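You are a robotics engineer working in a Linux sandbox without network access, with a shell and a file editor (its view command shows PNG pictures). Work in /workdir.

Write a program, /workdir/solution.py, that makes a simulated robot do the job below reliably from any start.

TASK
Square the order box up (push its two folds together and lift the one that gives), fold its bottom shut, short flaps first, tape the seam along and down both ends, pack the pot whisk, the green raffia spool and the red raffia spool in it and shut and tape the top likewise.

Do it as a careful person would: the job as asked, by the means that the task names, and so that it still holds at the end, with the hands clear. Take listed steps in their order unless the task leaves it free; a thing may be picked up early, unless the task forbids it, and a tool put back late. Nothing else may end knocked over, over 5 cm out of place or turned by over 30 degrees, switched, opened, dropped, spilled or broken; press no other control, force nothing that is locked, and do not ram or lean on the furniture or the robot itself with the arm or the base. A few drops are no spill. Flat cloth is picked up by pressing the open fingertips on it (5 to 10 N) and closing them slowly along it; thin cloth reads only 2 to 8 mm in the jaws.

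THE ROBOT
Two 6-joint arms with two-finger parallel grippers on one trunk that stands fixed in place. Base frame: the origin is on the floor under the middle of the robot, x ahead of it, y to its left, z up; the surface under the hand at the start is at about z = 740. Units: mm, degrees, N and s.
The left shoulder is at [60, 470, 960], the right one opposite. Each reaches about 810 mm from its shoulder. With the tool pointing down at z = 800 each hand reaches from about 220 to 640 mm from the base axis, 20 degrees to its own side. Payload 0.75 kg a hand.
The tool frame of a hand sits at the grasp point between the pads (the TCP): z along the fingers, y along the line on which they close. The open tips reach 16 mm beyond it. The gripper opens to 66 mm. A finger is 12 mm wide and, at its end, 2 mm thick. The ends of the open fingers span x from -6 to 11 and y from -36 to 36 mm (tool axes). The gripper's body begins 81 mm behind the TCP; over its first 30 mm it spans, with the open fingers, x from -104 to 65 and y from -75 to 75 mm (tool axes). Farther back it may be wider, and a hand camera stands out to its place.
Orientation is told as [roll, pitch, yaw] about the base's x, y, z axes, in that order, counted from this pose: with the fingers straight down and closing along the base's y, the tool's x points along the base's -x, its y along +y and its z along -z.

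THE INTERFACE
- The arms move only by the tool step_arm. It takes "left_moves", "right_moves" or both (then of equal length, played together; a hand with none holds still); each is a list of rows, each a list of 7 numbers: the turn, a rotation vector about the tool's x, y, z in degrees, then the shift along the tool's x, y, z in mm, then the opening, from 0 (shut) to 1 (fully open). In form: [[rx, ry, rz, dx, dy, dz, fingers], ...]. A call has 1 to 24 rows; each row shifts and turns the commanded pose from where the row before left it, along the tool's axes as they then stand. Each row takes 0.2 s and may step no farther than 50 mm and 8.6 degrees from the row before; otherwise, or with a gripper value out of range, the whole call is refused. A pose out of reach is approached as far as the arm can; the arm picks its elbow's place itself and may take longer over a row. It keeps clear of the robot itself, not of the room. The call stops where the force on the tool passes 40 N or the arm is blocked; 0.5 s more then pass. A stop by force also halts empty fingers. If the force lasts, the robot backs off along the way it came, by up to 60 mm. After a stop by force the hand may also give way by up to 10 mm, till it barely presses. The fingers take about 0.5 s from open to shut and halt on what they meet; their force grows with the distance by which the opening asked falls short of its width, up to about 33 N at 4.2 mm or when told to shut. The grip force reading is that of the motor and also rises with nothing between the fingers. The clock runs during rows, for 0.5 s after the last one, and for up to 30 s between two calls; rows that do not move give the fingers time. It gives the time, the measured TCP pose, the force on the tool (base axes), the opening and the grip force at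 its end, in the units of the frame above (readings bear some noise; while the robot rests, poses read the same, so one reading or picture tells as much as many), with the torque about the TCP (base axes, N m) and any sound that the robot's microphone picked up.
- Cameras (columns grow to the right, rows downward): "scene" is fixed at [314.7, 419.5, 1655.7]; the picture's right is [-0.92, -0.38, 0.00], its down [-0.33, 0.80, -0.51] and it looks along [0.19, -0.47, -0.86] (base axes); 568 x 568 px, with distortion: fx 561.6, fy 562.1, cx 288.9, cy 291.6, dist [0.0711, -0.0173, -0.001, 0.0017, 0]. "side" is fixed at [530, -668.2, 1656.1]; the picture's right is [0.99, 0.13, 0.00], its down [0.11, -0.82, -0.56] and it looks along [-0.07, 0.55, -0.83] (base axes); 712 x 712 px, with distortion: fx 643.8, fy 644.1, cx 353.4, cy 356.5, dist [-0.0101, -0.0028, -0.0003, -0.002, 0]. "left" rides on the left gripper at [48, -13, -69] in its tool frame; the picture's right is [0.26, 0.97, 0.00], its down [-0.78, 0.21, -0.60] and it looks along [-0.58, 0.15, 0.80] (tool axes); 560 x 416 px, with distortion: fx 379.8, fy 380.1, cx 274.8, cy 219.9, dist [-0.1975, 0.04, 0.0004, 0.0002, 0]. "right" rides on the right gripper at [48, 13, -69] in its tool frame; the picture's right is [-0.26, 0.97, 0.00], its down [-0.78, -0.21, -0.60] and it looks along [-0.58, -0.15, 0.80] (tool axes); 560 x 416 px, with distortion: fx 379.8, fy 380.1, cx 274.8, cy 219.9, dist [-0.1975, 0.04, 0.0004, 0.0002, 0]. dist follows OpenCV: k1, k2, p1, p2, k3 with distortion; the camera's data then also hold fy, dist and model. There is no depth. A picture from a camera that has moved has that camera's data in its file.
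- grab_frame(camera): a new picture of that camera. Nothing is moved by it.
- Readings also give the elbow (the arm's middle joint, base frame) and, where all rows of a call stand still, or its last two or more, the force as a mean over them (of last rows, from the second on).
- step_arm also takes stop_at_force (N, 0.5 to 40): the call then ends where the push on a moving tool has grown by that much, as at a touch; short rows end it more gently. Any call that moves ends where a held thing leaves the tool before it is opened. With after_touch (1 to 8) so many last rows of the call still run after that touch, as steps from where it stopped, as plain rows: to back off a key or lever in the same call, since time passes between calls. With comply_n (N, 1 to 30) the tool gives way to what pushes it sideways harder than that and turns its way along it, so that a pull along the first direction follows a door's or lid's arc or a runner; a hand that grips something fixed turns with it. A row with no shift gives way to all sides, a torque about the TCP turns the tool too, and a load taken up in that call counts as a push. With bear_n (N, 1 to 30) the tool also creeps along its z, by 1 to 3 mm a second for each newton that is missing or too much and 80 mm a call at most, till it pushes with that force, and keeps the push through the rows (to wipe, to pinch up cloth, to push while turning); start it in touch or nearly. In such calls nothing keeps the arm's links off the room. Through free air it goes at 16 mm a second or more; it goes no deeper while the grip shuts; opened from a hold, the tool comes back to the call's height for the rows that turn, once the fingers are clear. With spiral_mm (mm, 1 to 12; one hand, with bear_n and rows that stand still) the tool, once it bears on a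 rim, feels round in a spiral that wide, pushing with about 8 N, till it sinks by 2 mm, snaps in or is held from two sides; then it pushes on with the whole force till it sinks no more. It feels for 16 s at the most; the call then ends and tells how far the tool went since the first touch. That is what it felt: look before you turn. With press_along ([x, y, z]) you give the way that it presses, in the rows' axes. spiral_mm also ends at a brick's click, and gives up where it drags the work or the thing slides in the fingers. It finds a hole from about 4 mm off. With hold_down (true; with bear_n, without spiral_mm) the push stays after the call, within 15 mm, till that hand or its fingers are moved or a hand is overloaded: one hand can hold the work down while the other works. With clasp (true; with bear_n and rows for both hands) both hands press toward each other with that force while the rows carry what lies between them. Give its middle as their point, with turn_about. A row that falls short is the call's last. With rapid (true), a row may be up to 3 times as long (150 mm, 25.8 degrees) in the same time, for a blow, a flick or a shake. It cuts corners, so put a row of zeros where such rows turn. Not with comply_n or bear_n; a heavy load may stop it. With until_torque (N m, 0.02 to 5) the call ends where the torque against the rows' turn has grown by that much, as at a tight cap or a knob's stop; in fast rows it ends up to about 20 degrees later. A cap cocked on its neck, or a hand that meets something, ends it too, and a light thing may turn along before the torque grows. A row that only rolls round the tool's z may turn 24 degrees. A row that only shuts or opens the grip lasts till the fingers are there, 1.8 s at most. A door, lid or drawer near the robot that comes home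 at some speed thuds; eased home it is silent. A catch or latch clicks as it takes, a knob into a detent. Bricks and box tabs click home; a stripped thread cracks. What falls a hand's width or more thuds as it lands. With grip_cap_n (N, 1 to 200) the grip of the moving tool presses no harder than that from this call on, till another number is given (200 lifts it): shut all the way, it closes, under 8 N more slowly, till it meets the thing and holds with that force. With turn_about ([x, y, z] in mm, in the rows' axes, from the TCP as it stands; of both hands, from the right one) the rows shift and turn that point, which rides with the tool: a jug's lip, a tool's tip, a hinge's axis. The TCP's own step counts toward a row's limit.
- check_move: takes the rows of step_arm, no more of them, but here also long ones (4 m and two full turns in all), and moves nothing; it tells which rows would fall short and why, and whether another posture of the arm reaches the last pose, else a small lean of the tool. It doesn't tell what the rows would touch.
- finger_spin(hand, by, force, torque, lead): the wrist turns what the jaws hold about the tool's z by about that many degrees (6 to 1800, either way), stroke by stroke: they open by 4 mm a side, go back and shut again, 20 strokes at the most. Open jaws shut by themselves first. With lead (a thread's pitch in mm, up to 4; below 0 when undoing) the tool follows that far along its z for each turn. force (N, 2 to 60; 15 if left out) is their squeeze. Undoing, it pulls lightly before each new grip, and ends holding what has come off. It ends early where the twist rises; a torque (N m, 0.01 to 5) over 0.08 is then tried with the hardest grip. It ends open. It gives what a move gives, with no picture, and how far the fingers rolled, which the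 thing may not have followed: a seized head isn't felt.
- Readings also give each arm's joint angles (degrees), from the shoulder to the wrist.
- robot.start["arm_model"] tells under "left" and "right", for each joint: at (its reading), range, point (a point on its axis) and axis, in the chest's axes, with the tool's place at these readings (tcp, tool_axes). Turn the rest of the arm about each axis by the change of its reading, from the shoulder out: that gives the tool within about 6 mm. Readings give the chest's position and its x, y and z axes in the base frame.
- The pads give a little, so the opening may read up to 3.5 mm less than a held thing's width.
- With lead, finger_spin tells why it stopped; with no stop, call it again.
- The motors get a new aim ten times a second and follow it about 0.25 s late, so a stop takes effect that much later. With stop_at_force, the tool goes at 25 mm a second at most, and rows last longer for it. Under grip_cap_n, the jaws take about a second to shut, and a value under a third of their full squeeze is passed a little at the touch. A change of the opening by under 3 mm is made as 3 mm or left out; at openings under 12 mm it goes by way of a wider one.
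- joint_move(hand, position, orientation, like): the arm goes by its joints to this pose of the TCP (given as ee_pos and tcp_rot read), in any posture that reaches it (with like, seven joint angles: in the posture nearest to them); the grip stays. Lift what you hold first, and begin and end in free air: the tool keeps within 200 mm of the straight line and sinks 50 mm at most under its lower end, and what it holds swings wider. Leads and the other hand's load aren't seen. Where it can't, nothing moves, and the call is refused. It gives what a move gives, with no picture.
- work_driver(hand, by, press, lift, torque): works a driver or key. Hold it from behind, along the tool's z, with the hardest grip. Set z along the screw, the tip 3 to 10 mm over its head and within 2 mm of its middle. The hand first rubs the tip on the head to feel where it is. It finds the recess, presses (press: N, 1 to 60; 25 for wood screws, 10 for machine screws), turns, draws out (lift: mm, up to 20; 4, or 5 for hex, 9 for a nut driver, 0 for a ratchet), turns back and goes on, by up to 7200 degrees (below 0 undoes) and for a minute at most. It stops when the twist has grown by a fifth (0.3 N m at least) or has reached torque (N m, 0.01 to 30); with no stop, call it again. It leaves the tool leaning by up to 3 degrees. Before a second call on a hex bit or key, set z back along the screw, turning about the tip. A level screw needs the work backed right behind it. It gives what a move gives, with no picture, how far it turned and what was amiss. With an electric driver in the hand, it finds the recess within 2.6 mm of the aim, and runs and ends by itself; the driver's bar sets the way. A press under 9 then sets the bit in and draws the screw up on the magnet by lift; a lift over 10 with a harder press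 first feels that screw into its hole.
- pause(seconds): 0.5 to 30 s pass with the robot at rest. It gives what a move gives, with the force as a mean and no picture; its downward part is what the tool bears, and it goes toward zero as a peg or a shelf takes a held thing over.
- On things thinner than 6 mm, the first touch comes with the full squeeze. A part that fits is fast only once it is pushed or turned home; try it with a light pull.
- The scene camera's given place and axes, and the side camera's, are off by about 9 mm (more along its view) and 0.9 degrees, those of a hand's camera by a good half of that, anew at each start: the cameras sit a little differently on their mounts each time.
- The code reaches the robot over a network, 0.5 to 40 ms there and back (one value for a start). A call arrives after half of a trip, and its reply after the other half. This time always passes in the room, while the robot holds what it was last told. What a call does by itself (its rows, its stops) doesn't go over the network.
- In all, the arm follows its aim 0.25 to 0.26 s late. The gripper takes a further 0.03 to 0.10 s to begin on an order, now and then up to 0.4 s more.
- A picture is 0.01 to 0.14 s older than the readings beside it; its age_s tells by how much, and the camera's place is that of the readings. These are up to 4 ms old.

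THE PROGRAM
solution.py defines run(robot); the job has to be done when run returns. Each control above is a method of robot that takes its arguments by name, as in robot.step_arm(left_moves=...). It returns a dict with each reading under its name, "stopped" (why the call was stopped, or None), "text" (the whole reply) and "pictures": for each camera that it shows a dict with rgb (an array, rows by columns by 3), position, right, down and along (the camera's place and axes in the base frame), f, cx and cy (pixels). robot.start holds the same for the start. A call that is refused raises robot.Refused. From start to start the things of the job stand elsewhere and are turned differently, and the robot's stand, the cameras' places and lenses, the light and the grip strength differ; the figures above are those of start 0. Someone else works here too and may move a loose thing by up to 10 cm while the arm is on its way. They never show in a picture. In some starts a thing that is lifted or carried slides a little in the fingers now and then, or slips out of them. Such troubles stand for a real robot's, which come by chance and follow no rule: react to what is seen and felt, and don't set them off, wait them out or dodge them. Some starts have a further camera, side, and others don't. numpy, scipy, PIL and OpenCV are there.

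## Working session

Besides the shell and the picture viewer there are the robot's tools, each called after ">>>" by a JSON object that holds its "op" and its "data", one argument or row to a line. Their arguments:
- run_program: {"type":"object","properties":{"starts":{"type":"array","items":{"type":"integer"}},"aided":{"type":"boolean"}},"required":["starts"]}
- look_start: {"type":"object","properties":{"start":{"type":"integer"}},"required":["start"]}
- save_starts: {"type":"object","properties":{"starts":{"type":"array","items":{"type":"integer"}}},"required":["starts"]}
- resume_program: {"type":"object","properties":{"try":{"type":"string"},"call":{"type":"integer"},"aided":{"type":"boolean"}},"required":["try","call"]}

Start 0 reads:
time_s: 0.0
left_ee_pos: [343.0, 79.5, 998.6]
left_tcp_rot: [0.8, 0.5, -0.3]
left_force: [0.2, -0.4, -0.1]
left_moment: [-0.01, -0.05, -0.03]
left_grip_width: 66.0
left_gripper_force: 0.1
left_joint angles: [54.1, 26.1, 0.0, 64.8, 0.0, 90.0, 53.8]
left_elbow: [168.8, 320.2, 1203.1]
right_ee_pos: [346.7, -233.0, 1060.2]
right_tcp_rot: [-0.5, 0.6, 0.0]
right_force: [-0.3, -0.9, 0.4]
right_moment: [0.05, -0.1, 0.01]
right_grip_width: 66.0
right_gripper_force: 0.0
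right_joint angles: [39.6, 2.9, 0.0, 86.4, 0.0, 91.5, 39.5]
right_elbow: [118.0, -422.1, 1257.1]
chest position: [0.1, -0.1, 960.0]
chest axes: [[1.0, -0.0002, 0.0], [0.0002, 1.0, 0.0], [0.0, 0.0, 1.0]]
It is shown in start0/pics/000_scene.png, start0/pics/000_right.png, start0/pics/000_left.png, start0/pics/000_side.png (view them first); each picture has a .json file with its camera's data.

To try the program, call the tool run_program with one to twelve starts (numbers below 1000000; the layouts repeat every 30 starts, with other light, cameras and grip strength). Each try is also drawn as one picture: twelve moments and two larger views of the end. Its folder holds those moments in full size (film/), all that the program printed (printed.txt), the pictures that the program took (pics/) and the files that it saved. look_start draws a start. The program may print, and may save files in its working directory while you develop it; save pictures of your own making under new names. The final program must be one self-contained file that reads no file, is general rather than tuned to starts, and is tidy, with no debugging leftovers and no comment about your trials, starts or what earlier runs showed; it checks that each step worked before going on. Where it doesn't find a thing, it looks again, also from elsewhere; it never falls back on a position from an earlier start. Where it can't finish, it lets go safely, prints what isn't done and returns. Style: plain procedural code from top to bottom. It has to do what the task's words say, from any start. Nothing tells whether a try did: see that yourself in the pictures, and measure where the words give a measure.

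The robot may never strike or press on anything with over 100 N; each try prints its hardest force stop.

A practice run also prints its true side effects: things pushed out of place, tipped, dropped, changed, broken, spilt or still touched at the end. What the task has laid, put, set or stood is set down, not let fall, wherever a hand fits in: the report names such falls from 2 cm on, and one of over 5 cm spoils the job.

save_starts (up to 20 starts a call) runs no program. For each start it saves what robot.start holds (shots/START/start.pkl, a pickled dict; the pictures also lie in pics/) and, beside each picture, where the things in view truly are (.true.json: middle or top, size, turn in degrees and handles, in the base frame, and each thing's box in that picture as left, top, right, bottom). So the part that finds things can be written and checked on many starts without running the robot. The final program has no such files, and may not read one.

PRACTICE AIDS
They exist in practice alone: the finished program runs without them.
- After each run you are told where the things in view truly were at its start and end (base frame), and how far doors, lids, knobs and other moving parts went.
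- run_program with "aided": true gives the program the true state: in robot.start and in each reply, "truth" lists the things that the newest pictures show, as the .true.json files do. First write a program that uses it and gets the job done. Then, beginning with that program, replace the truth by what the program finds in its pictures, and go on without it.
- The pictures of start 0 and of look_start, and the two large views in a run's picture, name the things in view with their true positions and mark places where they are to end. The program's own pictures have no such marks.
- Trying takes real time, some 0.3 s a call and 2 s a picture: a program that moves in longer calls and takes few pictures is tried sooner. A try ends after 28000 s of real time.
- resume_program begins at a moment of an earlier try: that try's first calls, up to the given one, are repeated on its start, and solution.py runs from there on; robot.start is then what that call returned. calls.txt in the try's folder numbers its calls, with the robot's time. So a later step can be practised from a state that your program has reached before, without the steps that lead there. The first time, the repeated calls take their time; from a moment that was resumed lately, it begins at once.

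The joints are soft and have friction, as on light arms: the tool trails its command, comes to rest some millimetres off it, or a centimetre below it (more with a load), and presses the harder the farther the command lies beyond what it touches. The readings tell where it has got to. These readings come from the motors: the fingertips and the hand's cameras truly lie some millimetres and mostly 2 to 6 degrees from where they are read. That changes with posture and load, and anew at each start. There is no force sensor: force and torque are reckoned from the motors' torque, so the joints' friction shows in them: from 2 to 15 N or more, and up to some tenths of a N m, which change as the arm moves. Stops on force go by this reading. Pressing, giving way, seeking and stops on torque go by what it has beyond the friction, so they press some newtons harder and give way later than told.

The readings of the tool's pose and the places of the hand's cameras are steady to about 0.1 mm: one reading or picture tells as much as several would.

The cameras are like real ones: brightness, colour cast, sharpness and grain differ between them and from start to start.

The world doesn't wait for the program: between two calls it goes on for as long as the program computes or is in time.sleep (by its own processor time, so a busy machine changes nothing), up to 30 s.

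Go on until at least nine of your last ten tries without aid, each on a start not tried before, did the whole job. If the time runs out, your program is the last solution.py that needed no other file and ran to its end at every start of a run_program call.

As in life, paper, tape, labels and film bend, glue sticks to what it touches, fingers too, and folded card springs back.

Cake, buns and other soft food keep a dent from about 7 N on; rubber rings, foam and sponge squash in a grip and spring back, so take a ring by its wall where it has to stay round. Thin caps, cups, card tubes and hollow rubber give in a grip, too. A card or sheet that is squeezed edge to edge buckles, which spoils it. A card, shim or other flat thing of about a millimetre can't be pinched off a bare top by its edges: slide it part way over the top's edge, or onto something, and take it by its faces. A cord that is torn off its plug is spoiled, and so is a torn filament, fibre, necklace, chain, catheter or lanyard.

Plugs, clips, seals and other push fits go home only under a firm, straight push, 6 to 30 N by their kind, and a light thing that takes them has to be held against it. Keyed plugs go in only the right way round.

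```bash
cd /workdir; ls -laR . | head -60; nproc; free -g; python3 -c "import sys, numpy, scipy, cv2, PIL; print(sys.version, numpy.__version__, scipy.__version__, cv2.__version__, PIL.__version__)"; pip list 2>/dev/null
```

```text
.:
total 16
drwxr-xr-x  4 agent agent 4096 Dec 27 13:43 .
drwxr-xr-x 22 root  root  4096 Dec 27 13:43 ..
drwxr-xr-x  2 agent agent 4096 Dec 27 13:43 pics
drwxr-xr-x  3 agent agent 4096 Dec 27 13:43 start0

./pics:
total 8
drwxr-xr-x 2 agent agent 4096 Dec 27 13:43 .
drwxr-xr-x 4 agent agent 4096 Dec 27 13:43 ..

./start0:
total 12
drwxr-xr-x 3 agent agent 4096 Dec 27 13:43 .
drwxr-xr-x 4 agent agent 4096 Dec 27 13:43 ..
drwxr-xr-x 2 agent agent 4096 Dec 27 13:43 pics

./start0/pics:
total 1680
drwxr-xr-x 2 agent agent   4096 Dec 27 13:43 .
drwxr-xr-x 3 agent agent   4096 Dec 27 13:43 ..
-rw-r--r-- 1 agent agent    271 Jan  1  1970 000_left.json
-rw-r--r-- 1 agent agent 275863 Jan  1  1970 000_left.png
-rw-r--r-- 1 agent agent    275 Jan  1  1970 000_right.json
-rw-r--r-- 1 agent agent 275728 Jan  1  1970 000_right.png
-rw-r--r-- 1 agent agent    275 Jan  1  1970 000_scene.json
-rw-r--r-- 1 agent agent 513261 Jan  1  1970 000_scene.png
-rw-r--r-- 1 agent agent    274 Jan  1  1970 000_side.json
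-rw-r--r-- 1 agent agent 621637 Jan  1  1970 000_side.png
2
               total        used        free      shared  buff/cache   available
Mem:               3           0           3           0           0           3
Swap:              0           0           0
3.13.15 (main, Aug  5 2026, 12:25:43) [GCC 15.3.0] 2.3.5 1.16.1 4.12.0 12.3.0
```

View /workdir/start0/pics/000_scene.png

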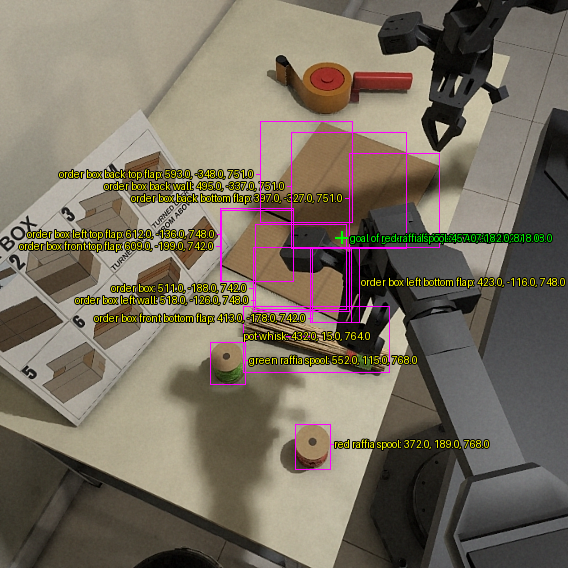

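View /workdir/start0/pics/000_side.png

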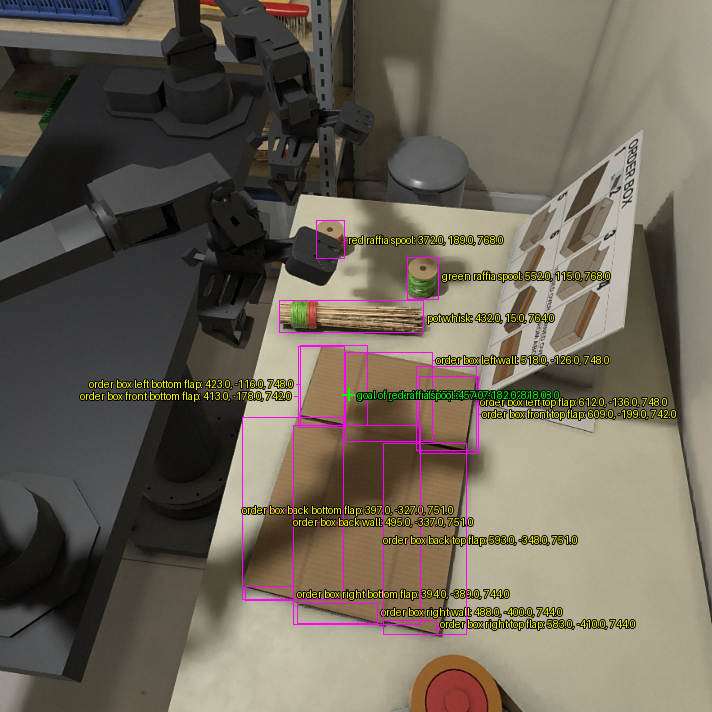

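View /workdir/start0/pics/000_left.png

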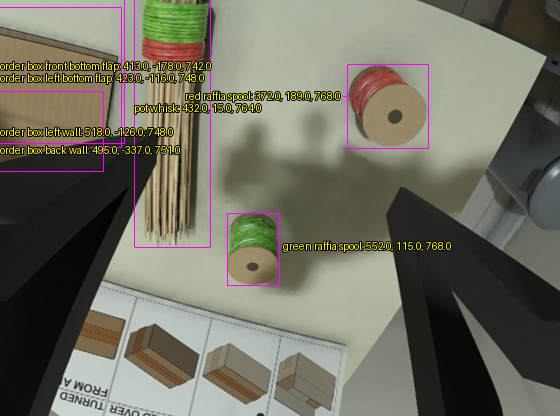

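View /workdir/start0/pics/000_right.png

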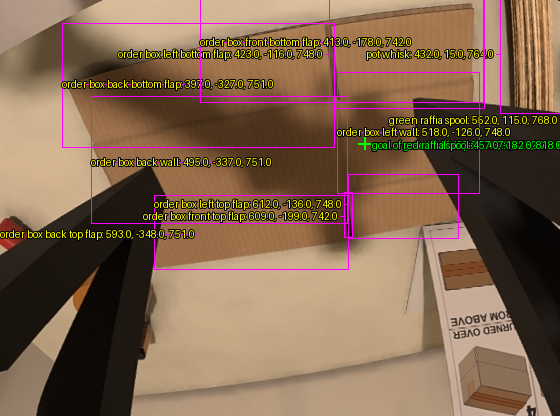

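>>> {"op": "save_starts", "data": {
  "starts": [0,1,2,3,4,5,6,7,8,9,10,11,12,13,14,15,16,17,18,19]
}}

```text
shots/0: start.pkl, pics/000_scene.true.json, pics/000_right.true.json, pics/000_left.true.json, pics/000_side.true.json
shots/1: start.pkl, pics/000_scene.true.json, pics/000_right.true.json, pics/000_left.true.json, pics/000_side.true.json
shots/2: start.pkl, pics/000_scene.true.json, pics/000_right.true.json, pics/000_left.true.json, pics/000_side.true.json
shots/3: start.pkl, pics/000_scene.true.json, pics/000_right.true.json, pics/000_left.true.json, pics/000_side.true.json
shots/4: start.pkl, pics/000_scene.true.json, pics/000_right.true.json, pics/000_left.true.json, pics/000_side.true.json
shots/5: start.pkl, pics/000_scene.true.json, pics/000_right.true.json, pics/000_left.true.json, pics/000_side.true.json
shots/6: start.pkl, pics/000_scene.true.json, pics/000_right.true.json, pics/000_left.true.json, pics/000_side.true.json
shots/7: start.pkl, pics/000_scene.true.json, pics/000_right.true.json, pics/000_left.true.json, pics/000_side.true.json
shots/8: start.pkl, pics/000_scene.true.json, pics/000_right.true.json, pics/000_left.true.json, pics/000_side.true.json
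shots/9: start.pkl, pics/000_scene.true.json, pics/000_right.true.json, pics/000_left.true.json, pics/000_side.true.json
shots/10: start.pkl, pics/000_scene.true.json, pics/000_right.true.json, pics/000_left.true.json, pics/000_side.true.json
shots/11: start.pkl, pics/000_scene.true.json, pics/000_right.true.json, pics/000_left.true.json, pics/000_side.true.json
shots/12: start.pkl, pics/000_scene.true.json, pics/000_right.true.json, pics/000_left.true.json, pics/000_side.true.json
shots/13: start.pkl, pics/000_scene.true.json, pics/000_right.true.json, pics/000_left.true.json, pics/000_side.true.json
shots/14: start.pkl, pics/000_scene.true.json, pics/000_right.true.json, pics/000_left.true.json, pics/000_side.true.json
shots/15: start.pkl, pics/000_scene.true.json, pics/000_right.true.json, pics/000_left.true.json, pics/000_side.true.json
shots/16: start.pkl, pics/000_scene.true.json, pics/000_right.true.json, pics/000_left.true.json, pics/000_side.true.json
shots/17: start.pkl, pics/000_scene.true.json, pics/000_right.true.json, pics/000_left.true.json, pics/000_side.true.json
shots/18: start.pkl, pics/000_scene.true.json, pics/000_right.true.json, pics/000_left.true.json, pics/000_side.true.json
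shots/19: start.pkl, pics/000_scene.true.json, pics/000_right.true.json, pics/000_left.true.json, pics/000_side.true.json
```

```bash
cd /workdir; cat start0/pics/*.json; echo; ls -R shots | head -40
```

```text
{"position": [295.9, 65.7, 1069.1], "right": [-0.2513, 0.9678, 0.0148], "down": [0.7827, 0.1942, 0.5912], "along": [0.5694, 0.1602, -0.8063], "f": 379.8, "cx": 274.8, "cy": 219.9, "fy": 380.1, "dist": [-0.1975, 0.04, 0.0004, 0.0002, 0], "model": "radial", "age_s": 0.029}{"position": [299.8, -220.0, 1129.7], "right": [0.2556, 0.9667, -0.0128], "down": [0.7833, -0.1993, 0.5889], "along": [0.5666, -0.1606, -0.8082], "f": 379.8, "cx": 274.8, "cy": 219.9, "fy": 380.1, "dist": [-0.1975, 0.04, 0.0004, 0.0002, 0], "model": "radial", "age_s": 0.053}{"position": [314.7, 419.5, 1655.7], "right": [-0.9249, -0.3801, 0.0], "down": [-0.3273, 0.7963, -0.5088], "along": [0.1934, -0.4706, -0.8609], "f": 561.6, "cx": 288.9, "cy": 291.6, "fy": 562.1, "dist": [0.0711, -0.0173, -0.001, 0.0017, 0], "model": "radial", "age_s": 0.043}{"position": [530.0, -668.2, 1656.1], "right": [0.991, 0.1335, 0.0], "down": [0.111, -0.8242, -0.5552], "along": [-0.0741, 0.5503, -0.8317], "f": 643.8, "cx": 353.4, "cy": 356.5, "fy": 644.1, "dist": [-0.0101, -0.0028, -0.0003, -0.002, 0], "model": "radial", "age_s": 0.038}
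shots:
0
1
10
11
12
13
14
15
16
17
18
19
2
3
4
5
6
7
8
9

shots/0:
pics
start.pkl

shots/0/pics:
000_left.json
000_left.png
000_left.true.json
000_right.json
000_right.png
000_right.true.json
000_scene.json
000_scene.png
000_scene.true.json
000_side.json
000_side.png
000_side.true.json
```

>>> {"op": "save_starts", "data": {
  "starts": [20,21,22,23,24,25,26,27,28,29]
}}

```text
shots/20: start.pkl, pics/000_scene.true.json, pics/000_right.true.json, pics/000_left.true.json, pics/000_side.true.json
shots/21: start.pkl, pics/000_scene.true.json, pics/000_right.true.json, pics/000_left.true.json, pics/000_side.true.json
shots/22: start.pkl, pics/000_scene.true.json, pics/000_right.true.json, pics/000_left.true.json, pics/000_side.true.json
shots/23: start.pkl, pics/000_scene.true.json, pics/000_right.true.json, pics/000_left.true.json, pics/000_side.true.json
shots/24: start.pkl, pics/000_scene.true.json, pics/000_right.true.json, pics/000_left.true.json, pics/000_side.true.json
shots/25: start.pkl, pics/000_scene.true.json, pics/000_right.true.json, pics/000_left.true.json, pics/000_side.true.json
shots/26: start.pkl, pics/000_scene.true.json, pics/000_right.true.json, pics/000_left.true.json, pics/000_side.true.json
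shots/27: start.pkl, pics/000_scene.true.json, pics/000_right.true.json, pics/000_left.true.json, pics/000_side.true.json
shots/28: start.pkl, pics/000_scene.true.json, pics/000_right.true.json, pics/000_left.true.json, pics/000_side.true.json
shots/29: start.pkl, pics/000_scene.true.json, pics/000_right.true.json, pics/000_left.true.json, pics/000_side.true.json
```

```bash
cd /workdir; cat shots/0/pics/000_scene.true.json; echo; python3 -c "
import pickle
d=pickle.load(open('shots/0/start.pkl','rb'))
for k,v in d.items():
    if k=='pictures':
        for c,p in v.items(): print(c,{a:(b.shape if a=='rgb' else b) for a,b in p.items()})
    else: print(k,':',v)
"
```

```text
{"time_s": 0.0, "things": [{"name": "order box", "centre": [511.0, -188.0, 742.0], "size": [275.0, 121.0, 4.0], "yaw": -96.0, "tilt": 0, "foot_top_z": [740.0, 743.0], "box": [253, 247, 349, 311]}, {"name": "pot whisk", "centre": [432.0, 15.0, 764.0], "size": [48.0, 246.0, 48.0], "yaw": -86.0, "tilt": 0, "foot_top_z": [739.0, 788.0], "box": [243, 306, 389, 372]}, {"name": "order box inside", "top": [457.0, -182.0, 818.0], "size": [263.0, 138.0], "yaw": -96.0}, {"name": "green raffia spool", "centre": [552.0, 115.0, 768.0], "size": [52.0, 52.0, 56.0], "yaw": -164.0, "tilt": 0, "foot_top_z": [740.0, 796.0], "box": [210, 342, 245, 384]}, {"name": "red raffia spool", "centre": [372.0, 189.0, 768.0], "size": [52.0, 52.0, 56.0], "yaw": 163.0, "tilt": 0, "foot_top_z": [740.0, 796.0], "box": [295, 424, 330, 469]}, {"name": "order box left bottom flap", "centre": [423.0, -116.0, 748.0], "handles": [[391.0, -137.0, 749.0]], "moves": "turns", "axis": [-0.11, -0.99, 0.03], "pivot": [461.0, -120.0, 748.0], "now": 0.0, "shut_open": [90.0, 0.0], "box": [310, 247, 359, 322]}, {"name": "order box back bottom flap",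 "centre": [397.0, -327.0, 751.0], "handles": [[363.0, -368.0, 751.0]], "moves": "turns", "axis": [-0.11, -0.99, 0.0], "pivot": [435.0, -331.0, 751.0], "now": 0.0, "shut_open": [90.0, 0.0], "box": [349, 153, 439, 247]}, {"name": "order box front bottom flap", "centre": [413.0, -178.0, 742.0], "handles": [[388.0, -130.0, 742.0]], "moves": "turns", "axis": [0.11, 0.99, 0.0], "pivot": [451.0, -182.0, 742.0], "now": 0.0, "shut_open": [90.0, 0.0], "box": [312, 247, 351, 322]}, {"name": "order box right bottom flap", "centre": [394.0, -389.0, 744.0], "handles": [[367.0, -362.0, 744.0]], "moves": "turns", "axis": [0.11, 0.99, -0.03], "pivot": [432.0, -394.0, 744.0], "now": -0.0, "shut_open": [90.0, 0.0]}, {"name": "order box back wall", "centre": [495.0, -337.0, 751.0], "moves": "turns", "axis": [-0.99, 0.11, 0.0], "pivot": [481.0, -474.0, 749.0], "now": 178.0, "shut_open": [90.0, 0.0], "box": [291, 132, 406, 248]}, {"name": "order box left wall", "centre": [518.0, -126.0, 748.0], "moves": "turns", "axis": [-0.99, 0.11, 0.0], "pivot": [510.0, -201.0, 749.0], "now": 2.0, "shut_open": [90.0, 0.0], "box": [255, 224, 346, 309]}, {"name": "order box right wall", "centre": [488.0, -400.0, 744.0], "moves": "turns", "axis": [-0.99, 0.11, 0.0], "pivot": [496.0, -325.0, 743.0], "now": 2.0, "shut_open": [90.0, 0.0]}, {"name": "order box back top flap", "centre": [593.0, -348.0, 751.0], "handles": [[623.0, -351.0, 751.0]], "moves": "turns", "axis": [0.11, 0.99, 0.0], "pivot": [555.0, -344.0, 751.0], "now": 0.0, "shut_open": [90.0, 0.0], "box": [260, 121, 352, 222]}, {"name": "order box front top flap", "centre": [609.0, -199.0, 742.0], "handles": [[639.0, -202.0, 742.0]], "moves": "turns", "axis": [-0.11, -0.99, 0.0], "pivot": [571.0, -195.0, 742.0], "now": 0.0, "shut_open": [90.0, 0.0], "box":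 [220, 208, 293, 281]}, {"name": "order box left top flap", "centre": [612.0, -136.0, 748.0], "handles": [[642.0, -139.0, 748.0]], "moves": "turns", "axis": [0.11, 0.99, -0.03], "pivot": [574.0, -132.0, 748.0], "now": 0.0, "shut_open": [90.0, 0.0], "box": [221, 210, 293, 281]}, {"name": "order box right top flap", "centre": [583.0, -410.0, 744.0], "handles": [[612.0, -413.0, 744.0]], "moves": "turns", "axis": [-0.11, -0.99, 0.03], "pivot": [545.0, -406.0, 744.0], "now": -0.0, "shut_open": [90.0, 0.0]}]}
stopped : None
text : time_s: 0.0
left_ee_pos: [343.0, 79.5, 998.6]
left_tcp_rot: [0.8, 0.5, -0.3]
left_force: [0.2, -0.4, -0.1]
left_moment: [-0.01, -0.05, -0.03]
left_grip_width: 66.0
left_gripper_force: 0.1
left_joint angles: [54.1, 26.1, 0.0, 64.8, 0.0, 90.0, 53.8]
left_elbow: [168.8, 320.2, 1203.1]
right_ee_pos: [346.7, -233.0, 1060.2]
right_tcp_rot: [-0.5, 0.6, 0.0]
right_force: [-0.3, -0.9, 0.4]
right_moment: [0.05, -0.1, 0.01]
right_grip_width: 66.0
right_gripper_force: 0.0
right_joint angles: [39.6, 2.9, 0.0, 86.4, 0.0, 91.5, 39.5]
right_elbow: [118.0, -422.1, 1257.1]
chest position: [0.1, -0.1, 960.0]
chest axes: [[1.0, -0.0002, 0.0], [0.0002, 1.0, 0.0], [0.0, 0.0, 1.0]]
time_s : 0.0
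left_ee_pos : [343.0, 79.5, 998.6]
left_tcp_rot : [0.8, 0.5, -0.3]
left_force : [0.2, -0.4, -0.1]
left_moment : [-0.01, -0.05, -0.03]
left_grip_width : 66.0
left_gripper_force : 0.1
left_joint angles : [54.1, 26.1, 0.0, 64.8, 0.0, 90.0, 53.8]
left_elbow : [168.8, 320.2, 1203.1]
right_ee_pos : [346.7, -233.0, 1060.2]
right_tcp_rot : [-0.5, 0.6, 0.0]
right_force : [-0.3, -0.9, 0.4]
right_moment : [0.05, -0.1, 0.01]
right_grip_width : 66.0
right_gripper_force : 0.0
right_joint angles : [39.6, 2.9, 0.0, 86.4, 0.0, 91.5, 39.5]
right_elbow : [118.0, -422.1, 1257.1]
chest position : [0.1, -0.1, 960.0]
chest axes : [[1.0, -0.0002, 0.0], [0.0002, 1.0, 0.0], [0.0, 0.0, 1.0]]
scene {'position': array([ 314.7,  419.5, 1655.7]), 'right': array([-0.9249, -0.3801,  0.    ]), 'down': array([-0.3273,  0.7963, -0.5088]), 'along': array([ 0.1934, -0.4706, -0.8609]), 'f': 561.6, 'cx': 288.9, 'cy': 291.6, 'fy': 562.1, 'dist': array([ 0.0711, -0.0173, -0.001 ,  0.0017,  0.    ]), 'model': 'radial', 'age_s': 0.043, 'rgb': (568, 568, 3)}
right {'position': array([ 299.8, -220. , 1129.7]), 'right': array([ 0.2556,  0.9667, -0.0128]), 'down': array([ 0.7833, -0.1993,  0.5889]), 'along': array([ 0.5666, -0.1606, -0.8082]), 'f': 379.8, 'cx': 274.8, 'cy': 219.9, 'fy': 380.1, 'dist': array([-0.1975,  0.04  ,  0.0004,  0.0002,  0.    ]), 'model': 'radial', 'age_s': 0.053, 'rgb': (416, 560, 3)}
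left {'position': array([ 295.9,   65.7, 1069.1]), 'right': array([-0.2513,  0.9678,  0.0148]), 'down': array([0.7827, 0.1942, 0.5912]), 'along': array([ 0.5694,  0.1602, -0.8063]), 'f': 379.8, 'cx': 274.8, 'cy': 219.9, 'fy': 380.1, 'dist': array([-0.1975,  0.04  ,  0.0004,  0.0002,  0.    ]), 'model': 'radial', 'age_s': 0.029, 'rgb': (416, 560, 3)}
side {'position': array([ 530. , -668.2, 1656.1]), 'right': array([0.991 , 0.1335, 0.    ]), 'down': array([ 0.111 , -0.8242, -0.5552]), 'along': array([-0.0741,  0.5503, -0.8317]), 'f': 643.8, 'cx': 353.4, 'cy': 356.5, 'fy': 644.1, 'dist': array([-0.0101, -0.0028, -0.0003, -0.002 ,  0.    ]), 'model': 'radial', 'age_s': 0.038, 'rgb': (712, 712, 3)}
arm_model : {'left': {'at': [54.09, 26.12, 0.0, 64.8, -0.01, 90.02, 53.77], 'range': [[-175.0, 175.0], [-104.0, 70.0], [0.0, 0.0], [2.0, 178.0], [-175.0, 175.0], [-105.0, 126.0], [-175.0, 175.0]], 'point': [[60.0, 470.0, -48.0], [60.0, 470.0, 0.0], [60.0, 470.0, 0.0], [168.8, 319.7, 243.2], [286.1, 157.8, 240.0], [344.8, 76.8, 238.4], [343.8, 78.2, 133.6]], 'axis': [[0.0, 0.0, -1.0], [0.8099, 0.5865, 0.0], [0.0, 0.0, 0.0], [0.8099, 0.5865, 0.0], [-0.5865, 0.8098, 0.016], [0.8099, 0.5865, 0.0001], [0.0095, -0.0133, 0.9999]], 'slides': [False, False, False, False, False, False, False], 'tcp': [342.9, 79.5, 38.6], 'tool_axes': [[-1.0, 0.0048, 0.0088], [0.0049, 0.9999, 0.0133], [-0.0087, 0.0133, -0.9999]]}, 'right': {'at': [39.56, 2.95, 0.0, 86.43, 0.04, 91.47, 39.49], 'range': [[-175.0, 175.0], [-104.0, 70.0], [0.0, 0.0], [2.0, 178.0], [-175.0, 175.0], [-105.0, 126.0], [-175.0, 175.0]], 'point': [[60.0, -470.0, -48.1], [60.0, -470.0, 0.0], [60.0, -470.0, 0.0], [117.7, -422.3, 296.5], [271.9, -294.9, 298.7], [349.0, -231.3, 299.8], [347.8, -232.2, 195.1]], 'axis': [[0.0, 0.0, 1.0], [-0.6368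, 0.771, 0.0], [0.0, 0.0, 0.0], [-0.6368, 0.771, 0.0], [0.771, 0.6368, 0.0109], [-0.6368, 0.771, 0.0007], [-0.0117, -0.0088, -0.9999]], 'slides': [False, False, False, False, False, False, False], 'tcp': [346.8, -233.0, 100.1], 'tool_axes': [[-0.9999, -0.0004, 0.011], [-0.0005, 1.0, -0.0088], [-0.0109, -0.0088, -0.9999]]}}
```

```bash
cd /workdir; mkdir -p v; cat > sheet.py <<'E'
import sys,cv2,numpy as np
def sheet(files,out,cols=4,w=480,labels=None):
    ims=[]
    for i,f in enumerate(files):
        im=cv2.imread(f) if isinstance(f,str) else f
        if im is None: im=np.zeros((w,w,3),np.uint8)
        s=w/im.shape[1]; im=cv2.resize(im,None,fx=s,fy=s,interpolation=cv2.INTER_AREA if s<1 else cv2.INTER_CUBIC)
        t=labels[i] if labels else (f[-30:] if isinstance(f,str) else str(i))
        cv2.putText(im,t,(4,14),0,0.45,(0,255,255),1)
        ims.append(im)
    h=max(i.shape[0] for i in ims)
    ims=[cv2.copyMakeBorder(i,0,h-i.shape[0],0,w-i.shape[1],0) for i in ims]
    while len(ims)%cols: ims.append(np.zeros_like(ims[0]))
    cv2.imwrite(out,np.vstack([np.hstack(ims[i:i+cols]) for i in range(0,len(ims),cols)]))
if __name__=='__main__':
    sheet(sys.argv[4:],sys.argv[1],int(sys.argv[2]),int(sys.argv[3]))
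E
python3 sheet.py v/a.png 4 480 shots/{0..11}/pics/000_scene.png; python3 sheet.py v/b.png 4 480 shots/{0..11}/pics/000_side.png
python3 - <<'E'
import json,pickle,glob
for s in range(30):
    T={}
    for f in glob.glob(f'shots/{s}/pics/*.true.json'):
        for t in json.load(open(f))['things']: T[t['name']]=t
    d=pickle.load(open(f'shots/{s}/start.pkl','rb'))
    print(s,list(d['pictures']),d['left_ee_pos'],d['right_ee_pos'], d['chest position'])
    for n,t in T.items():
        if 'size' in t: print('    ',n,t.get('centre',t.get('top')),t['size'],t['yaw'],t.get('foot_top_z'))
E
```

```text
0 ['scene', 'right', 'left', 'side'] [343.0, 79.5, 998.6] [346.7, -233.0, 1060.2] [0.1, -0.1, 960.0]
     order box [511.0, -188.0, 742.0] [275.0, 121.0, 4.0] -96.0 [740.0, 743.0]
     pot whisk [432.0, 15.0, 764.0] [48.0, 246.0, 48.0] -86.0 [739.0, 788.0]
     order box inside [457.0, -182.0, 818.0] [263.0, 138.0] -96.0 None
     green raffia spool [552.0, 115.0, 768.0] [52.0, 52.0, 56.0] -164.0 [740.0, 796.0]
     red raffia spool [372.0, 189.0, 768.0] [52.0, 52.0, 56.0] 163.0 [740.0, 796.0]
1 ['scene', 'right', 'left', 'side'] [347.3, 284.2, 1069.2] [283.1, -52.7, 1065.4] [-0.1, 0.3, 960.0]
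     order box [440.0, 24.0, 742.0] [275.0, 121.0, 4.0] -73.0 [740.0, 743.0]
     pot whisk [502.0, 256.0, 764.0] [48.0, 246.0, 48.0] -90.0 [739.0, 788.0]
     order box inside [388.0, 9.0, 818.0] [263.0, 138.0] -73.0 None
     green raffia spool [316.0, 254.0, 768.0] [52.0, 52.0, 56.0] 142.0 [740.0, 796.0]
     red raffia spool [427.0, 340.0, 768.0] [52.0, 52.0, 56.0] 110.0 [740.0, 796.0]
2 ['scene', 'right', 'left', 'side'] [329.8, 126.8, 1022.4] [422.1, -309.6, 1021.5] [-0.0, -0.1, 960.0]
     order box [439.0, -192.0, 742.0] [275.0, 121.0, 4.0] -98.0 [740.0, 743.0]
     pot whisk [381.0, 177.0, 764.0] [48.0, 246.0, 48.0] -168.0 [739.0, 788.0]
     order box inside [385.0, -185.0, 818.0] [263.0, 138.0] -98.0 None
     green raffia spool [577.0, 145.0, 768.0] [52.0, 52.0, 56.0] 142.0 [740.0, 796.0]
     red raffia spool [285.0, 51.0, 768.0] [52.0, 52.0, 56.0] 89.0 [740.0, 796.0]
3 ['scene', 'right', 'left', 'side'] [418.7, 244.3, 1004.9] [270.3, -100.7, 1056.7] [0.1, -0.0, 960.0]
     order box [455.0, -102.0, 742.0] [275.0, 121.0, 4.0] -116.0 [740.0, 743.0]
     pot whisk [297.0, 252.0, 764.0] [48.0, 246.0, 48.0] -175.0 [739.0, 788.0]
     order box inside [405.0, -78.0, 818.0] [263.0, 138.0] -116.0 None
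     green raffia spool [457.0, 136.0, 768.0] [52.0, 52.0, 56.0] 3.0 [740.0, 796.0]
     red raffia spool [433.0, 234.0, 768.0] [52.0, 52.0, 56.0] 152.0 [740.0, 796.0]
     leaflet [732.0, 20.0, 873.0] [420.0, 193.0, 265.0] -90.0 [740.0, 1005.0]
4 ['scene', 'right', 'left', 'side'] [310.9, 168.3, 1048.3] [347.0, -59.9, 1010.2] [-0.0, -0.0, 960.1]
     order box [452.0, -71.0, 742.0] [275.0, 121.0, 4.0] -98.0 [740.0, 743.0]
     pot whisk [396.0, 185.0, 764.0] [48.0, 246.0, 48.0] 110.0 [739.0, 788.0]
     order box inside [398.0, -63.0, 818.0] [263.0, 138.0] -98.0 None
     green raffia spool [489.0, 318.0, 768.0] [52.0, 52.0, 56.0] -18.0 [740.0, 796.0]
     red raffia spool [603.0, 228.0, 768.0] [52.0, 52.0, 56.0] -92.0 [740.0, 796.0]
5 ['scene', 'right', 'left', 'side'] [345.7, 70.7, 1032.8] [392.6, -292.7, 985.8] [0.1, -0.0, 959.9]
     order box [548.0, -264.0, 742.0] [275.0, 121.0, 4.0] -86.0 [740.0, 743.0]
     pot whisk [374.0, 50.0, 764.0] [48.0, 246.0, 48.0] 25.0 [739.0, 788.0]
     order box inside [493.0, -267.0, 818.0] [263.0, 138.0] -86.0 None
     green raffia spool [505.0, 148.0, 768.0] [52.0, 52.0, 56.0] -73.0 [740.0, 796.0]
     red raffia spool [501.0, 16.0, 768.0] [52.0, 52.0, 56.0] 127.0 [740.0, 796.0]
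     red tape gun [532.0, -633.0, 769.0] [307.0, 125.0, 58.0] 34.0 [740.0, 798.0]
6 ['scene', 'right', 'left', 'side'] [264.8, 116.1, 1075.7] [280.0, -68.9, 1054.1] [0.0, 0.0, 959.8]
     order box [425.0, -85.0, 742.0] [275.0, 121.0, 4.0] -90.0 [740.0, 743.0]
     pot whisk [478.0, 112.0, 764.0] [48.0, 246.0, 48.0] -99.0 [739.0, 788.0]
     order box inside [370.0, -85.0, 818.0] [263.0, 138.0] -90.0 None
     green raffia spool [341.0, 249.0, 768.0] [52.0, 52.0, 56.0] -45.0 [740.0, 796.0]
     red raffia spool [601.0, 241.0, 768.0] [52.0, 52.0, 56.0] -105.0 [740.0, 796.0]
7 ['scene', 'right', 'left', 'side'] [329.3, 126.8, 1044.6] [328.2, -127.2, 1026.2] [0.2, -0.0, 960.3]
     order box [418.0, -122.0, 742.0] [275.0, 121.0, 4.0] -85.0 [740.0, 743.0]
     pot whisk [418.0, 147.0, 764.0] [48.0, 246.0, 48.0] 85.0 [739.0, 788.0]
     order box inside [364.0, -126.0, 818.0] [263.0, 138.0] -85.0 None
     green raffia spool [327.0, 262.0, 768.0] [52.0, 52.0, 56.0] 8.0 [740.0, 796.0]
     red raffia spool [539.0, 269.0, 768.0] [52.0, 52.0, 56.0] 23.0 [740.0, 796.0]
8 ['scene', 'right', 'left', 'side'] [394.4, 135.1, 974.5] [307.1, -173.3, 1080.5] [-0.0, -0.2, 960.0]
     order box [425.0, -185.0, 742.0] [275.0, 121.0, 4.0] -90.0 [740.0, 743.0]
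     pot whisk [443.0, 30.0, 764.0] [48.0, 246.0, 48.0] -90.0 [739.0, 788.0]
     order box inside [370.0, -185.0, 818.0] [263.0, 138.0] -90.0 None
     green raffia spool [351.0, 214.0, 768.0] [52.0, 52.0, 56.0] -40.0 [740.0, 796.0]
     red raffia spool [544.0, 189.0, 768.0] [52.0, 52.0, 56.0] 176.0 [740.0, 796.0]
9 ['scene', 'right', 'left', 'side'] [344.1, 77.3, 1035.3] [308.7, -171.2, 1076.7] [-0.2, -0.1, 960.1]
     order box [411.0, -194.0, 742.0] [275.0, 121.0, 4.0] -74.0 [740.0, 743.0]
     pot whisk [423.0, 17.0, 764.0] [48.0, 246.0, 48.0] 94.0 [739.0, 788.0]
     order box inside [358.0, -209.0, 818.0] [263.0, 138.0] -74.0 None
     green raffia spool [293.0, 166.0, 768.0] [52.0, 52.0, 56.0] -153.0 [740.0, 796.0]
     red raffia spool [457.0, 101.0, 768.0] [52.0, 52.0, 56.0] -157.0 [740.0, 796.0]
     leaflet [716.0, -7.0, 873.0] [420.0, 193.0, 265.0] -86.0 [740.0, 1005.0]
10 ['scene', 'right', 'left', 'side'] [317.8, 154.6, 1052.7] [337.5, -100.4, 1012.3] [0.1, -0.1, 960.1]
     order box [475.0, -135.0, 742.0] [275.0, 121.0, 4.0] -90.0 [740.0, 743.0]
     pot whisk [382.0, 158.0, 764.0] [48.0, 246.0, 48.0] 151.0 [739.0, 788.0]
     order box inside [420.0, -135.0, 818.0] [263.0, 138.0] -90.0 None
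     green raffia spool [630.0, 189.0, 768.0] [52.0, 52.0, 56.0] -151.0 [740.0, 796.0]
     red raffia spool [559.0, 273.0, 768.0] [52.0, 52.0, 56.0] -26.0 [740.0, 796.0]
11 ['scene', 'right', 'left', 'side'] [278.4, 76.9, 1062.4] [367.2, -197.4, 985.6] [0.0, -0.0, 960.1]
     order box [458.0, -164.0, 742.0] [275.0, 121.0, 4.0] -64.0 [740.0, 743.0]
     pot whisk [383.0, 57.0, 764.0] [48.0, 246.0, 48.0] -76.0 [739.0, 788.0]
     order box inside [409.0, -187.0, 818.0] [263.0, 138.0] -64.0 None
     green raffia spool [451.0, 203.0, 768.0] [52.0, 52.0, 56.0] 40.0 [740.0, 796.0]
     red raffia spool [581.0, 151.0, 768.0] [52.0, 52.0, 56.0] 23.0 [740.0, 796.0]
12 ['scene', 'right', 'left', 'side'] [334.1, 112.9, 980.2] [313.1, -163.5, 1073.6] [0.2, 0.2, 960.0]
     order box [425.0, -135.0, 742.0] [275.0, 121.0, 4.0] -90.0 [740.0, 743.0]
     pot whisk [443.0, 80.0, 764.0] [48.0, 246.0, 48.0] -90.0 [739.0, 788.0]
     order box inside [370.0, -135.0, 818.0] [263.0, 138.0] -90.0 None
     green raffia spool [340.0, 206.0, 768.0] [52.0, 52.0, 56.0] -114.0 [740.0, 796.0]
     red raffia spool [574.0, 199.0, 768.0] [52.0, 52.0, 56.0] -153.0 [740.0, 796.0]
13 ['scene', 'right', 'left', 'side'] [336.2, 105.9, 978.6] [316.7, -155.7, 1057.9] [-0.0, -0.1, 960.1]
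     order box [465.0, -161.0, 742.0] [275.0, 121.0, 4.0] -89.0 [740.0, 743.0]
     pot whisk [532.0, 70.0, 764.0] [48.0, 246.0, 48.0] -76.0 [739.0, 788.0]
     order box inside [410.0, -162.0, 818.0] [263.0, 138.0] -89.0 None
     green raffia spool [391.0, 210.0, 768.0] [52.0, 52.0, 56.0] 2.0 [740.0, 796.0]
     red raffia spool [322.0, 134.0, 768.0] [52.0, 52.0, 56.0] 141.0 [740.0, 796.0]
14 ['scene', 'right', 'left', 'side'] [383.7, 162.9, 984.3] [332.6, -115.2, 1018.7] [0.0, 0.1, 960.1]
     order box [435.0, -99.0, 742.0] [275.0, 121.0, 4.0] -72.0 [740.0, 743.0]
     pot whisk [460.0, 154.0, 764.0] [48.0, 246.0, 48.0] 104.0 [739.0, 788.0]
     order box inside [383.0, -116.0, 818.0] [263.0, 138.0] -72.0 None
     green raffia spool [552.0, 282.0, 768.0] [52.0, 52.0, 56.0] -25.0 [740.0, 796.0]
     red raffia spool [416.0, 258.0, 768.0] [52.0, 52.0, 56.0] -125.0 [740.0, 796.0]
     leaflet [753.0, 146.0, 873.0] [420.0, 193.0, 265.0] -79.0 [740.0, 1005.0]
15 ['scene', 'right', 'left', 'side'] [346.3, 62.9, 1030.2] [320.3, -147.6, 1027.8] [-0.1, -0.1, 960.2]
     order box [425.0, -185.0, 742.0] [275.0, 121.0, 4.0] -90.0 [740.0, 743.0]
     pot whisk [443.0, 30.0, 764.0] [48.0, 246.0, 48.0] -90.0 [739.0, 788.0]
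     order box inside [370.0, -185.0, 818.0] [263.0, 138.0] -90.0 None
     green raffia spool [457.0, 211.0, 768.0] [52.0, 52.0, 56.0] 2.0 [740.0, 796.0]
     red raffia spool [383.0, 145.0, 768.0] [52.0, 52.0, 56.0] 60.0 [740.0, 796.0]
16 ['scene', 'right', 'left', 'side'] [345.7, 64.9, 1011.3] [436.7, -298.5, 993.1] [-0.1, 0.1, 960.1]
     order box [437.0, -208.0, 742.0] [275.0, 121.0, 4.0] -102.0 [740.0, 743.0]
     pot whisk [393.0, 94.0, 764.0] [48.0, 246.0, 48.0] 178.0 [739.0, 788.0]
     order box inside [384.0, -197.0, 818.0] [263.0, 138.0] -102.0 None
     green raffia spool [556.0, 105.0, 768.0] [52.0, 52.0, 56.0] 98.0 [740.0, 796.0]
     red raffia spool [320.0, 120.0, 768.0] [52.0, 52.0, 56.0] -92.0 [740.0, 796.0]
     red tape gun [557.0, -617.0, 769.0] [307.0, 125.0, 58.0] 5.0 [740.0, 798.0]
     leaflet [754.0, -37.0, 873.0] [420.0, 193.0, 265.0] -84.0 [740.0, 1005.0]
17 ['scene', 'right', 'left', 'side'] [360.9, 210.4, 1008.9] [331.1, -120.6, 1028.9] [-0.0, -0.1, 959.8]
     order box [425.0, -85.0, 742.0] [275.0, 121.0, 4.0] -90.0 [740.0, 743.0]
     pot whisk [477.0, 95.0, 764.0] [48.0, 246.0, 48.0] -90.0 [739.0, 788.0]
     order box inside [370.0, -85.0, 818.0] [263.0, 138.0] -90.0 None
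     green raffia spool [321.0, 227.0, 768.0] [52.0, 52.0, 56.0] -20.0 [740.0, 796.0]
     red raffia spool [437.0, 285.0, 768.0] [52.0, 52.0, 56.0] 179.0 [740.0, 796.0]
18 ['scene', 'right', 'left', 'side'] [361.8, 208.3, 1040.4] [341.2, -86.3, 994.2] [-0.1, -0.0, 960.0]
     order box [436.0, -108.0, 742.0] [275.0, 121.0, 4.0] -62.0 [740.0, 743.0]
     pot whisk [463.0, 170.0, 764.0] [48.0, 246.0, 48.0] -97.0 [739.0, 788.0]
     order box inside [387.0, -134.0, 818.0] [263.0, 138.0] -62.0 None
     green raffia spool [468.0, 328.0, 768.0] [52.0, 52.0, 56.0] 128.0 [740.0, 796.0]
     red raffia spool [677.0, 214.0, 768.0] [52.0, 52.0, 56.0] -115.0 [740.0, 796.0]
19 ['scene', 'right', 'left', 'side'] [352.1, 224.3, 1040.0] [335.3, -107.8, 1004.1] [0.2, 0.1, 960.1]
     order box [383.0, -88.0, 742.0] [275.0, 121.0, 4.0] -78.0 [740.0, 743.0]
     pot whisk [457.0, 151.0, 764.0] [48.0, 246.0, 48.0] -98.0 [739.0, 788.0]
     order box inside [329.0, -99.0, 818.0] [263.0, 138.0] -78.0 None
     green raffia spool [409.0, 374.0, 768.0] [52.0, 52.0, 56.0] -174.0 [740.0, 796.0]
     red raffia spool [501.0, 277.0, 768.0] [52.0, 52.0, 56.0] 117.0 [740.0, 796.0]
20 ['scene', 'right', 'left', 'side'] [371.5, 190.4, 1010.6] [383.5, -162.9, 985.2] [0.1, 0.1, 960.1]
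     order box [442.0, -106.0, 742.0] [275.0, 121.0, 4.0] -79.0 [740.0, 743.0]
     pot whisk [429.0, 90.0, 764.0] [48.0, 246.0, 48.0] -85.0 [739.0, 788.0]
     order box inside [388.0, -117.0, 818.0] [263.0, 138.0] -79.0 None
     green raffia spool [365.0, 313.0, 768.0] [52.0, 52.0, 56.0] 154.0 [740.0, 796.0]
     red raffia spool [504.0, 270.0, 768.0] [52.0, 52.0, 56.0] 79.0 [740.0, 796.0]
21 ['scene', 'right', 'left', 'side'] [368.7, 195.0, 995.3] [326.3, -134.2, 1015.0] [0.0, -0.0, 960.0]
     order box [462.0, -169.0, 742.0] [275.0, 121.0, 4.0] -106.0 [740.0, 743.0]
     pot whisk [421.0, 66.0, 764.0] [48.0, 246.0, 48.0] -80.0 [739.0, 788.0]
     order box inside [409.0, -153.0, 818.0] [263.0, 138.0] -106.0 None
     green raffia spool [369.0, 306.0, 768.0] [52.0, 52.0, 56.0] -77.0 [740.0, 796.0]
     red raffia spool [524.0, 221.0, 768.0] [52.0, 52.0, 56.0] 72.0 [740.0, 796.0]
22 ['scene', 'right', 'left', 'side'] [323.5, 141.8, 1022.3] [318.5, -152.1, 1019.5] [0.0, 0.0, 960.1]
     order box [432.0, -159.0, 742.0] [275.0, 121.0, 4.0] -83.0 [740.0, 743.0]
     pot whisk [404.0, 93.0, 764.0] [48.0, 246.0, 48.0] 85.0 [739.0, 788.0]
     order box inside [378.0, -165.0, 818.0] [263.0, 138.0] -83.0 None
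     green raffia spool [419.0, 173.0, 768.0] [52.0, 52.0, 56.0] -25.0 [740.0, 796.0]
     red raffia spool [588.0, 145.0, 768.0] [52.0, 52.0, 56.0] -12.0 [740.0, 796.0]
23 ['scene', 'right', 'left', 'side'] [323.4, 142.0, 1040.5] [334.0, -111.4, 1010.3] [0.1, 0.1, 960.0]
     order box [395.0, -129.0, 742.0] [275.0, 121.0, 4.0] -94.0 [740.0, 743.0]
     pot whisk [461.0, 111.0, 764.0] [48.0, 246.0, 48.0] 104.0 [739.0, 788.0]
     order box inside [341.0, -125.0, 818.0] [263.0, 138.0] -94.0 None
     green raffia spool [391.0, 274.0, 768.0] [52.0, 52.0, 56.0] -95.0 [740.0, 796.0]
     red raffia spool [310.0, 290.0, 768.0] [52.0, 52.0, 56.0] 78.0 [740.0, 796.0]
24 ['scene', 'right', 'left', 'side'] [268.7, 106.7, 1075.8] [358.4, -214.5, 1061.0] [0.0, -0.0, 960.0]
     order box [386.0, -200.0, 742.0] [275.0, 121.0, 4.0] -78.0 [740.0, 743.0]
     pot whisk [445.0, 71.0, 764.0] [48.0, 246.0, 48.0] -89.0 [739.0, 788.0]
     order box inside [332.0, -211.0, 818.0] [263.0, 138.0] -78.0 None
     green raffia spool [374.0, 219.0, 768.0] [52.0, 52.0, 56.0] -153.0 [740.0, 796.0]
     red raffia spool [477.0, 218.0, 768.0] [52.0, 52.0, 56.0] 90.0 [740.0, 796.0]
25 ['scene', 'right', 'left', 'side'] [332.5, 117.9, 980.5] [386.9, -226.6, 991.4] [0.1, -0.1, 960.0]
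     order box [398.0, -167.0, 742.0] [275.0, 121.0, 4.0] -101.0 [740.0, 743.0]
     pot whisk [465.0, 60.0, 764.0] [48.0, 246.0, 48.0] -91.0 [739.0, 788.0]
     order box inside [345.0, -157.0, 818.0] [263.0, 138.0] -101.0 None
     green raffia spool [416.0, 233.0, 768.0] [52.0, 52.0, 56.0] -119.0 [740.0, 796.0]
     red raffia spool [396.0, 138.0, 768.0] [52.0, 52.0, 56.0] 19.0 [740.0, 796.0]
26 ['scene', 'right', 'left', 'side'] [305.4, 178.7, 1076.6] [339.6, -93.1, 990.2] [0.1, -0.0, 959.9]
     order box [357.0, -87.0, 742.0] [275.0, 121.0, 4.0] -72.0 [740.0, 743.0]
     pot whisk [386.0, 128.0, 764.0] [48.0, 246.0, 48.0] -78.0 [739.0, 788.0]
     order box inside [305.0, -105.0, 818.0] [263.0, 138.0] -72.0 None
     green raffia spool [344.0, 257.0, 768.0] [52.0, 52.0, 56.0] -116.0 [740.0, 796.0]
     red raffia spool [489.0, 235.0, 768.0] [52.0, 52.0, 56.0] -165.0 [740.0, 796.0]
27 ['scene', 'right', 'left', 'side'] [283.4, 54.3, 1071.4] [445.9, -279.7, 1007.6] [0.0, -0.0, 960.0]
     order box [475.0, -185.0, 742.0] [275.0, 121.0, 4.0] -90.0 [740.0, 743.0]
     pot whisk [493.0, 30.0, 764.0] [48.0, 246.0, 48.0] -90.0 [739.0, 788.0]
     order box inside [420.0, -185.0, 818.0] [263.0, 138.0] -90.0 None
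     green raffia spool [375.0, 186.0, 768.0] [52.0, 52.0, 56.0] -164.0 [740.0, 796.0]
     red raffia spool [587.0, 119.0, 768.0] [52.0, 52.0, 56.0] -177.0 [740.0, 796.0]
     red tape gun [499.0, -601.0, 769.0] [307.0, 125.0, 58.0] 10.0 [740.0, 798.0]
28 ['scene', 'right', 'left', 'side'] [380.5, 231.3, 1003.9] [279.5, -70.7, 1051.2] [-0.0, 0.0, 960.0]
     order box [474.0, -47.0, 742.0] [275.0, 121.0, 4.0] -76.0 [740.0, 743.0]
     pot whisk [501.0, 158.0, 764.0] [48.0, 246.0, 48.0] 84.0 [739.0, 788.0]
     order box inside [421.0, -60.0, 818.0] [263.0, 138.0] -76.0 None
     green raffia spool [309.0, 250.0, 768.0] [52.0, 52.0, 56.0] 160.0 [740.0, 796.0]
     red raffia spool [457.0, 297.0, 768.0] [52.0, 52.0, 56.0] -27.0 [740.0, 796.0]
     leaflet [786.0, 242.0, 873.0] [420.0, 193.0, 265.0] -91.0 [740.0, 1005.0]
29 ['scene', 'right', 'left', 'side'] [272.8, 94.7, 1078.2] [356.0, -217.1, 1054.0] [-0.2, 0.1, 960.2]
     order box [415.0, -194.0, 742.0] [275.0, 121.0, 4.0] -77.0 [740.0, 743.0]
     pot whisk [461.0, 30.0, 764.0] [48.0, 246.0, 48.0] -98.0 [739.0, 788.0]
     order box inside [362.0, -206.0, 818.0] [263.0, 138.0] -77.0 None
     green raffia spool [557.0, 232.0, 768.0] [52.0, 52.0, 56.0] -121.0 [740.0, 796.0]
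     red raffia spool [508.0, 122.0, 768.0] [52.0, 52.0, 56.0] -80.0 [740.0, 796.0]
```

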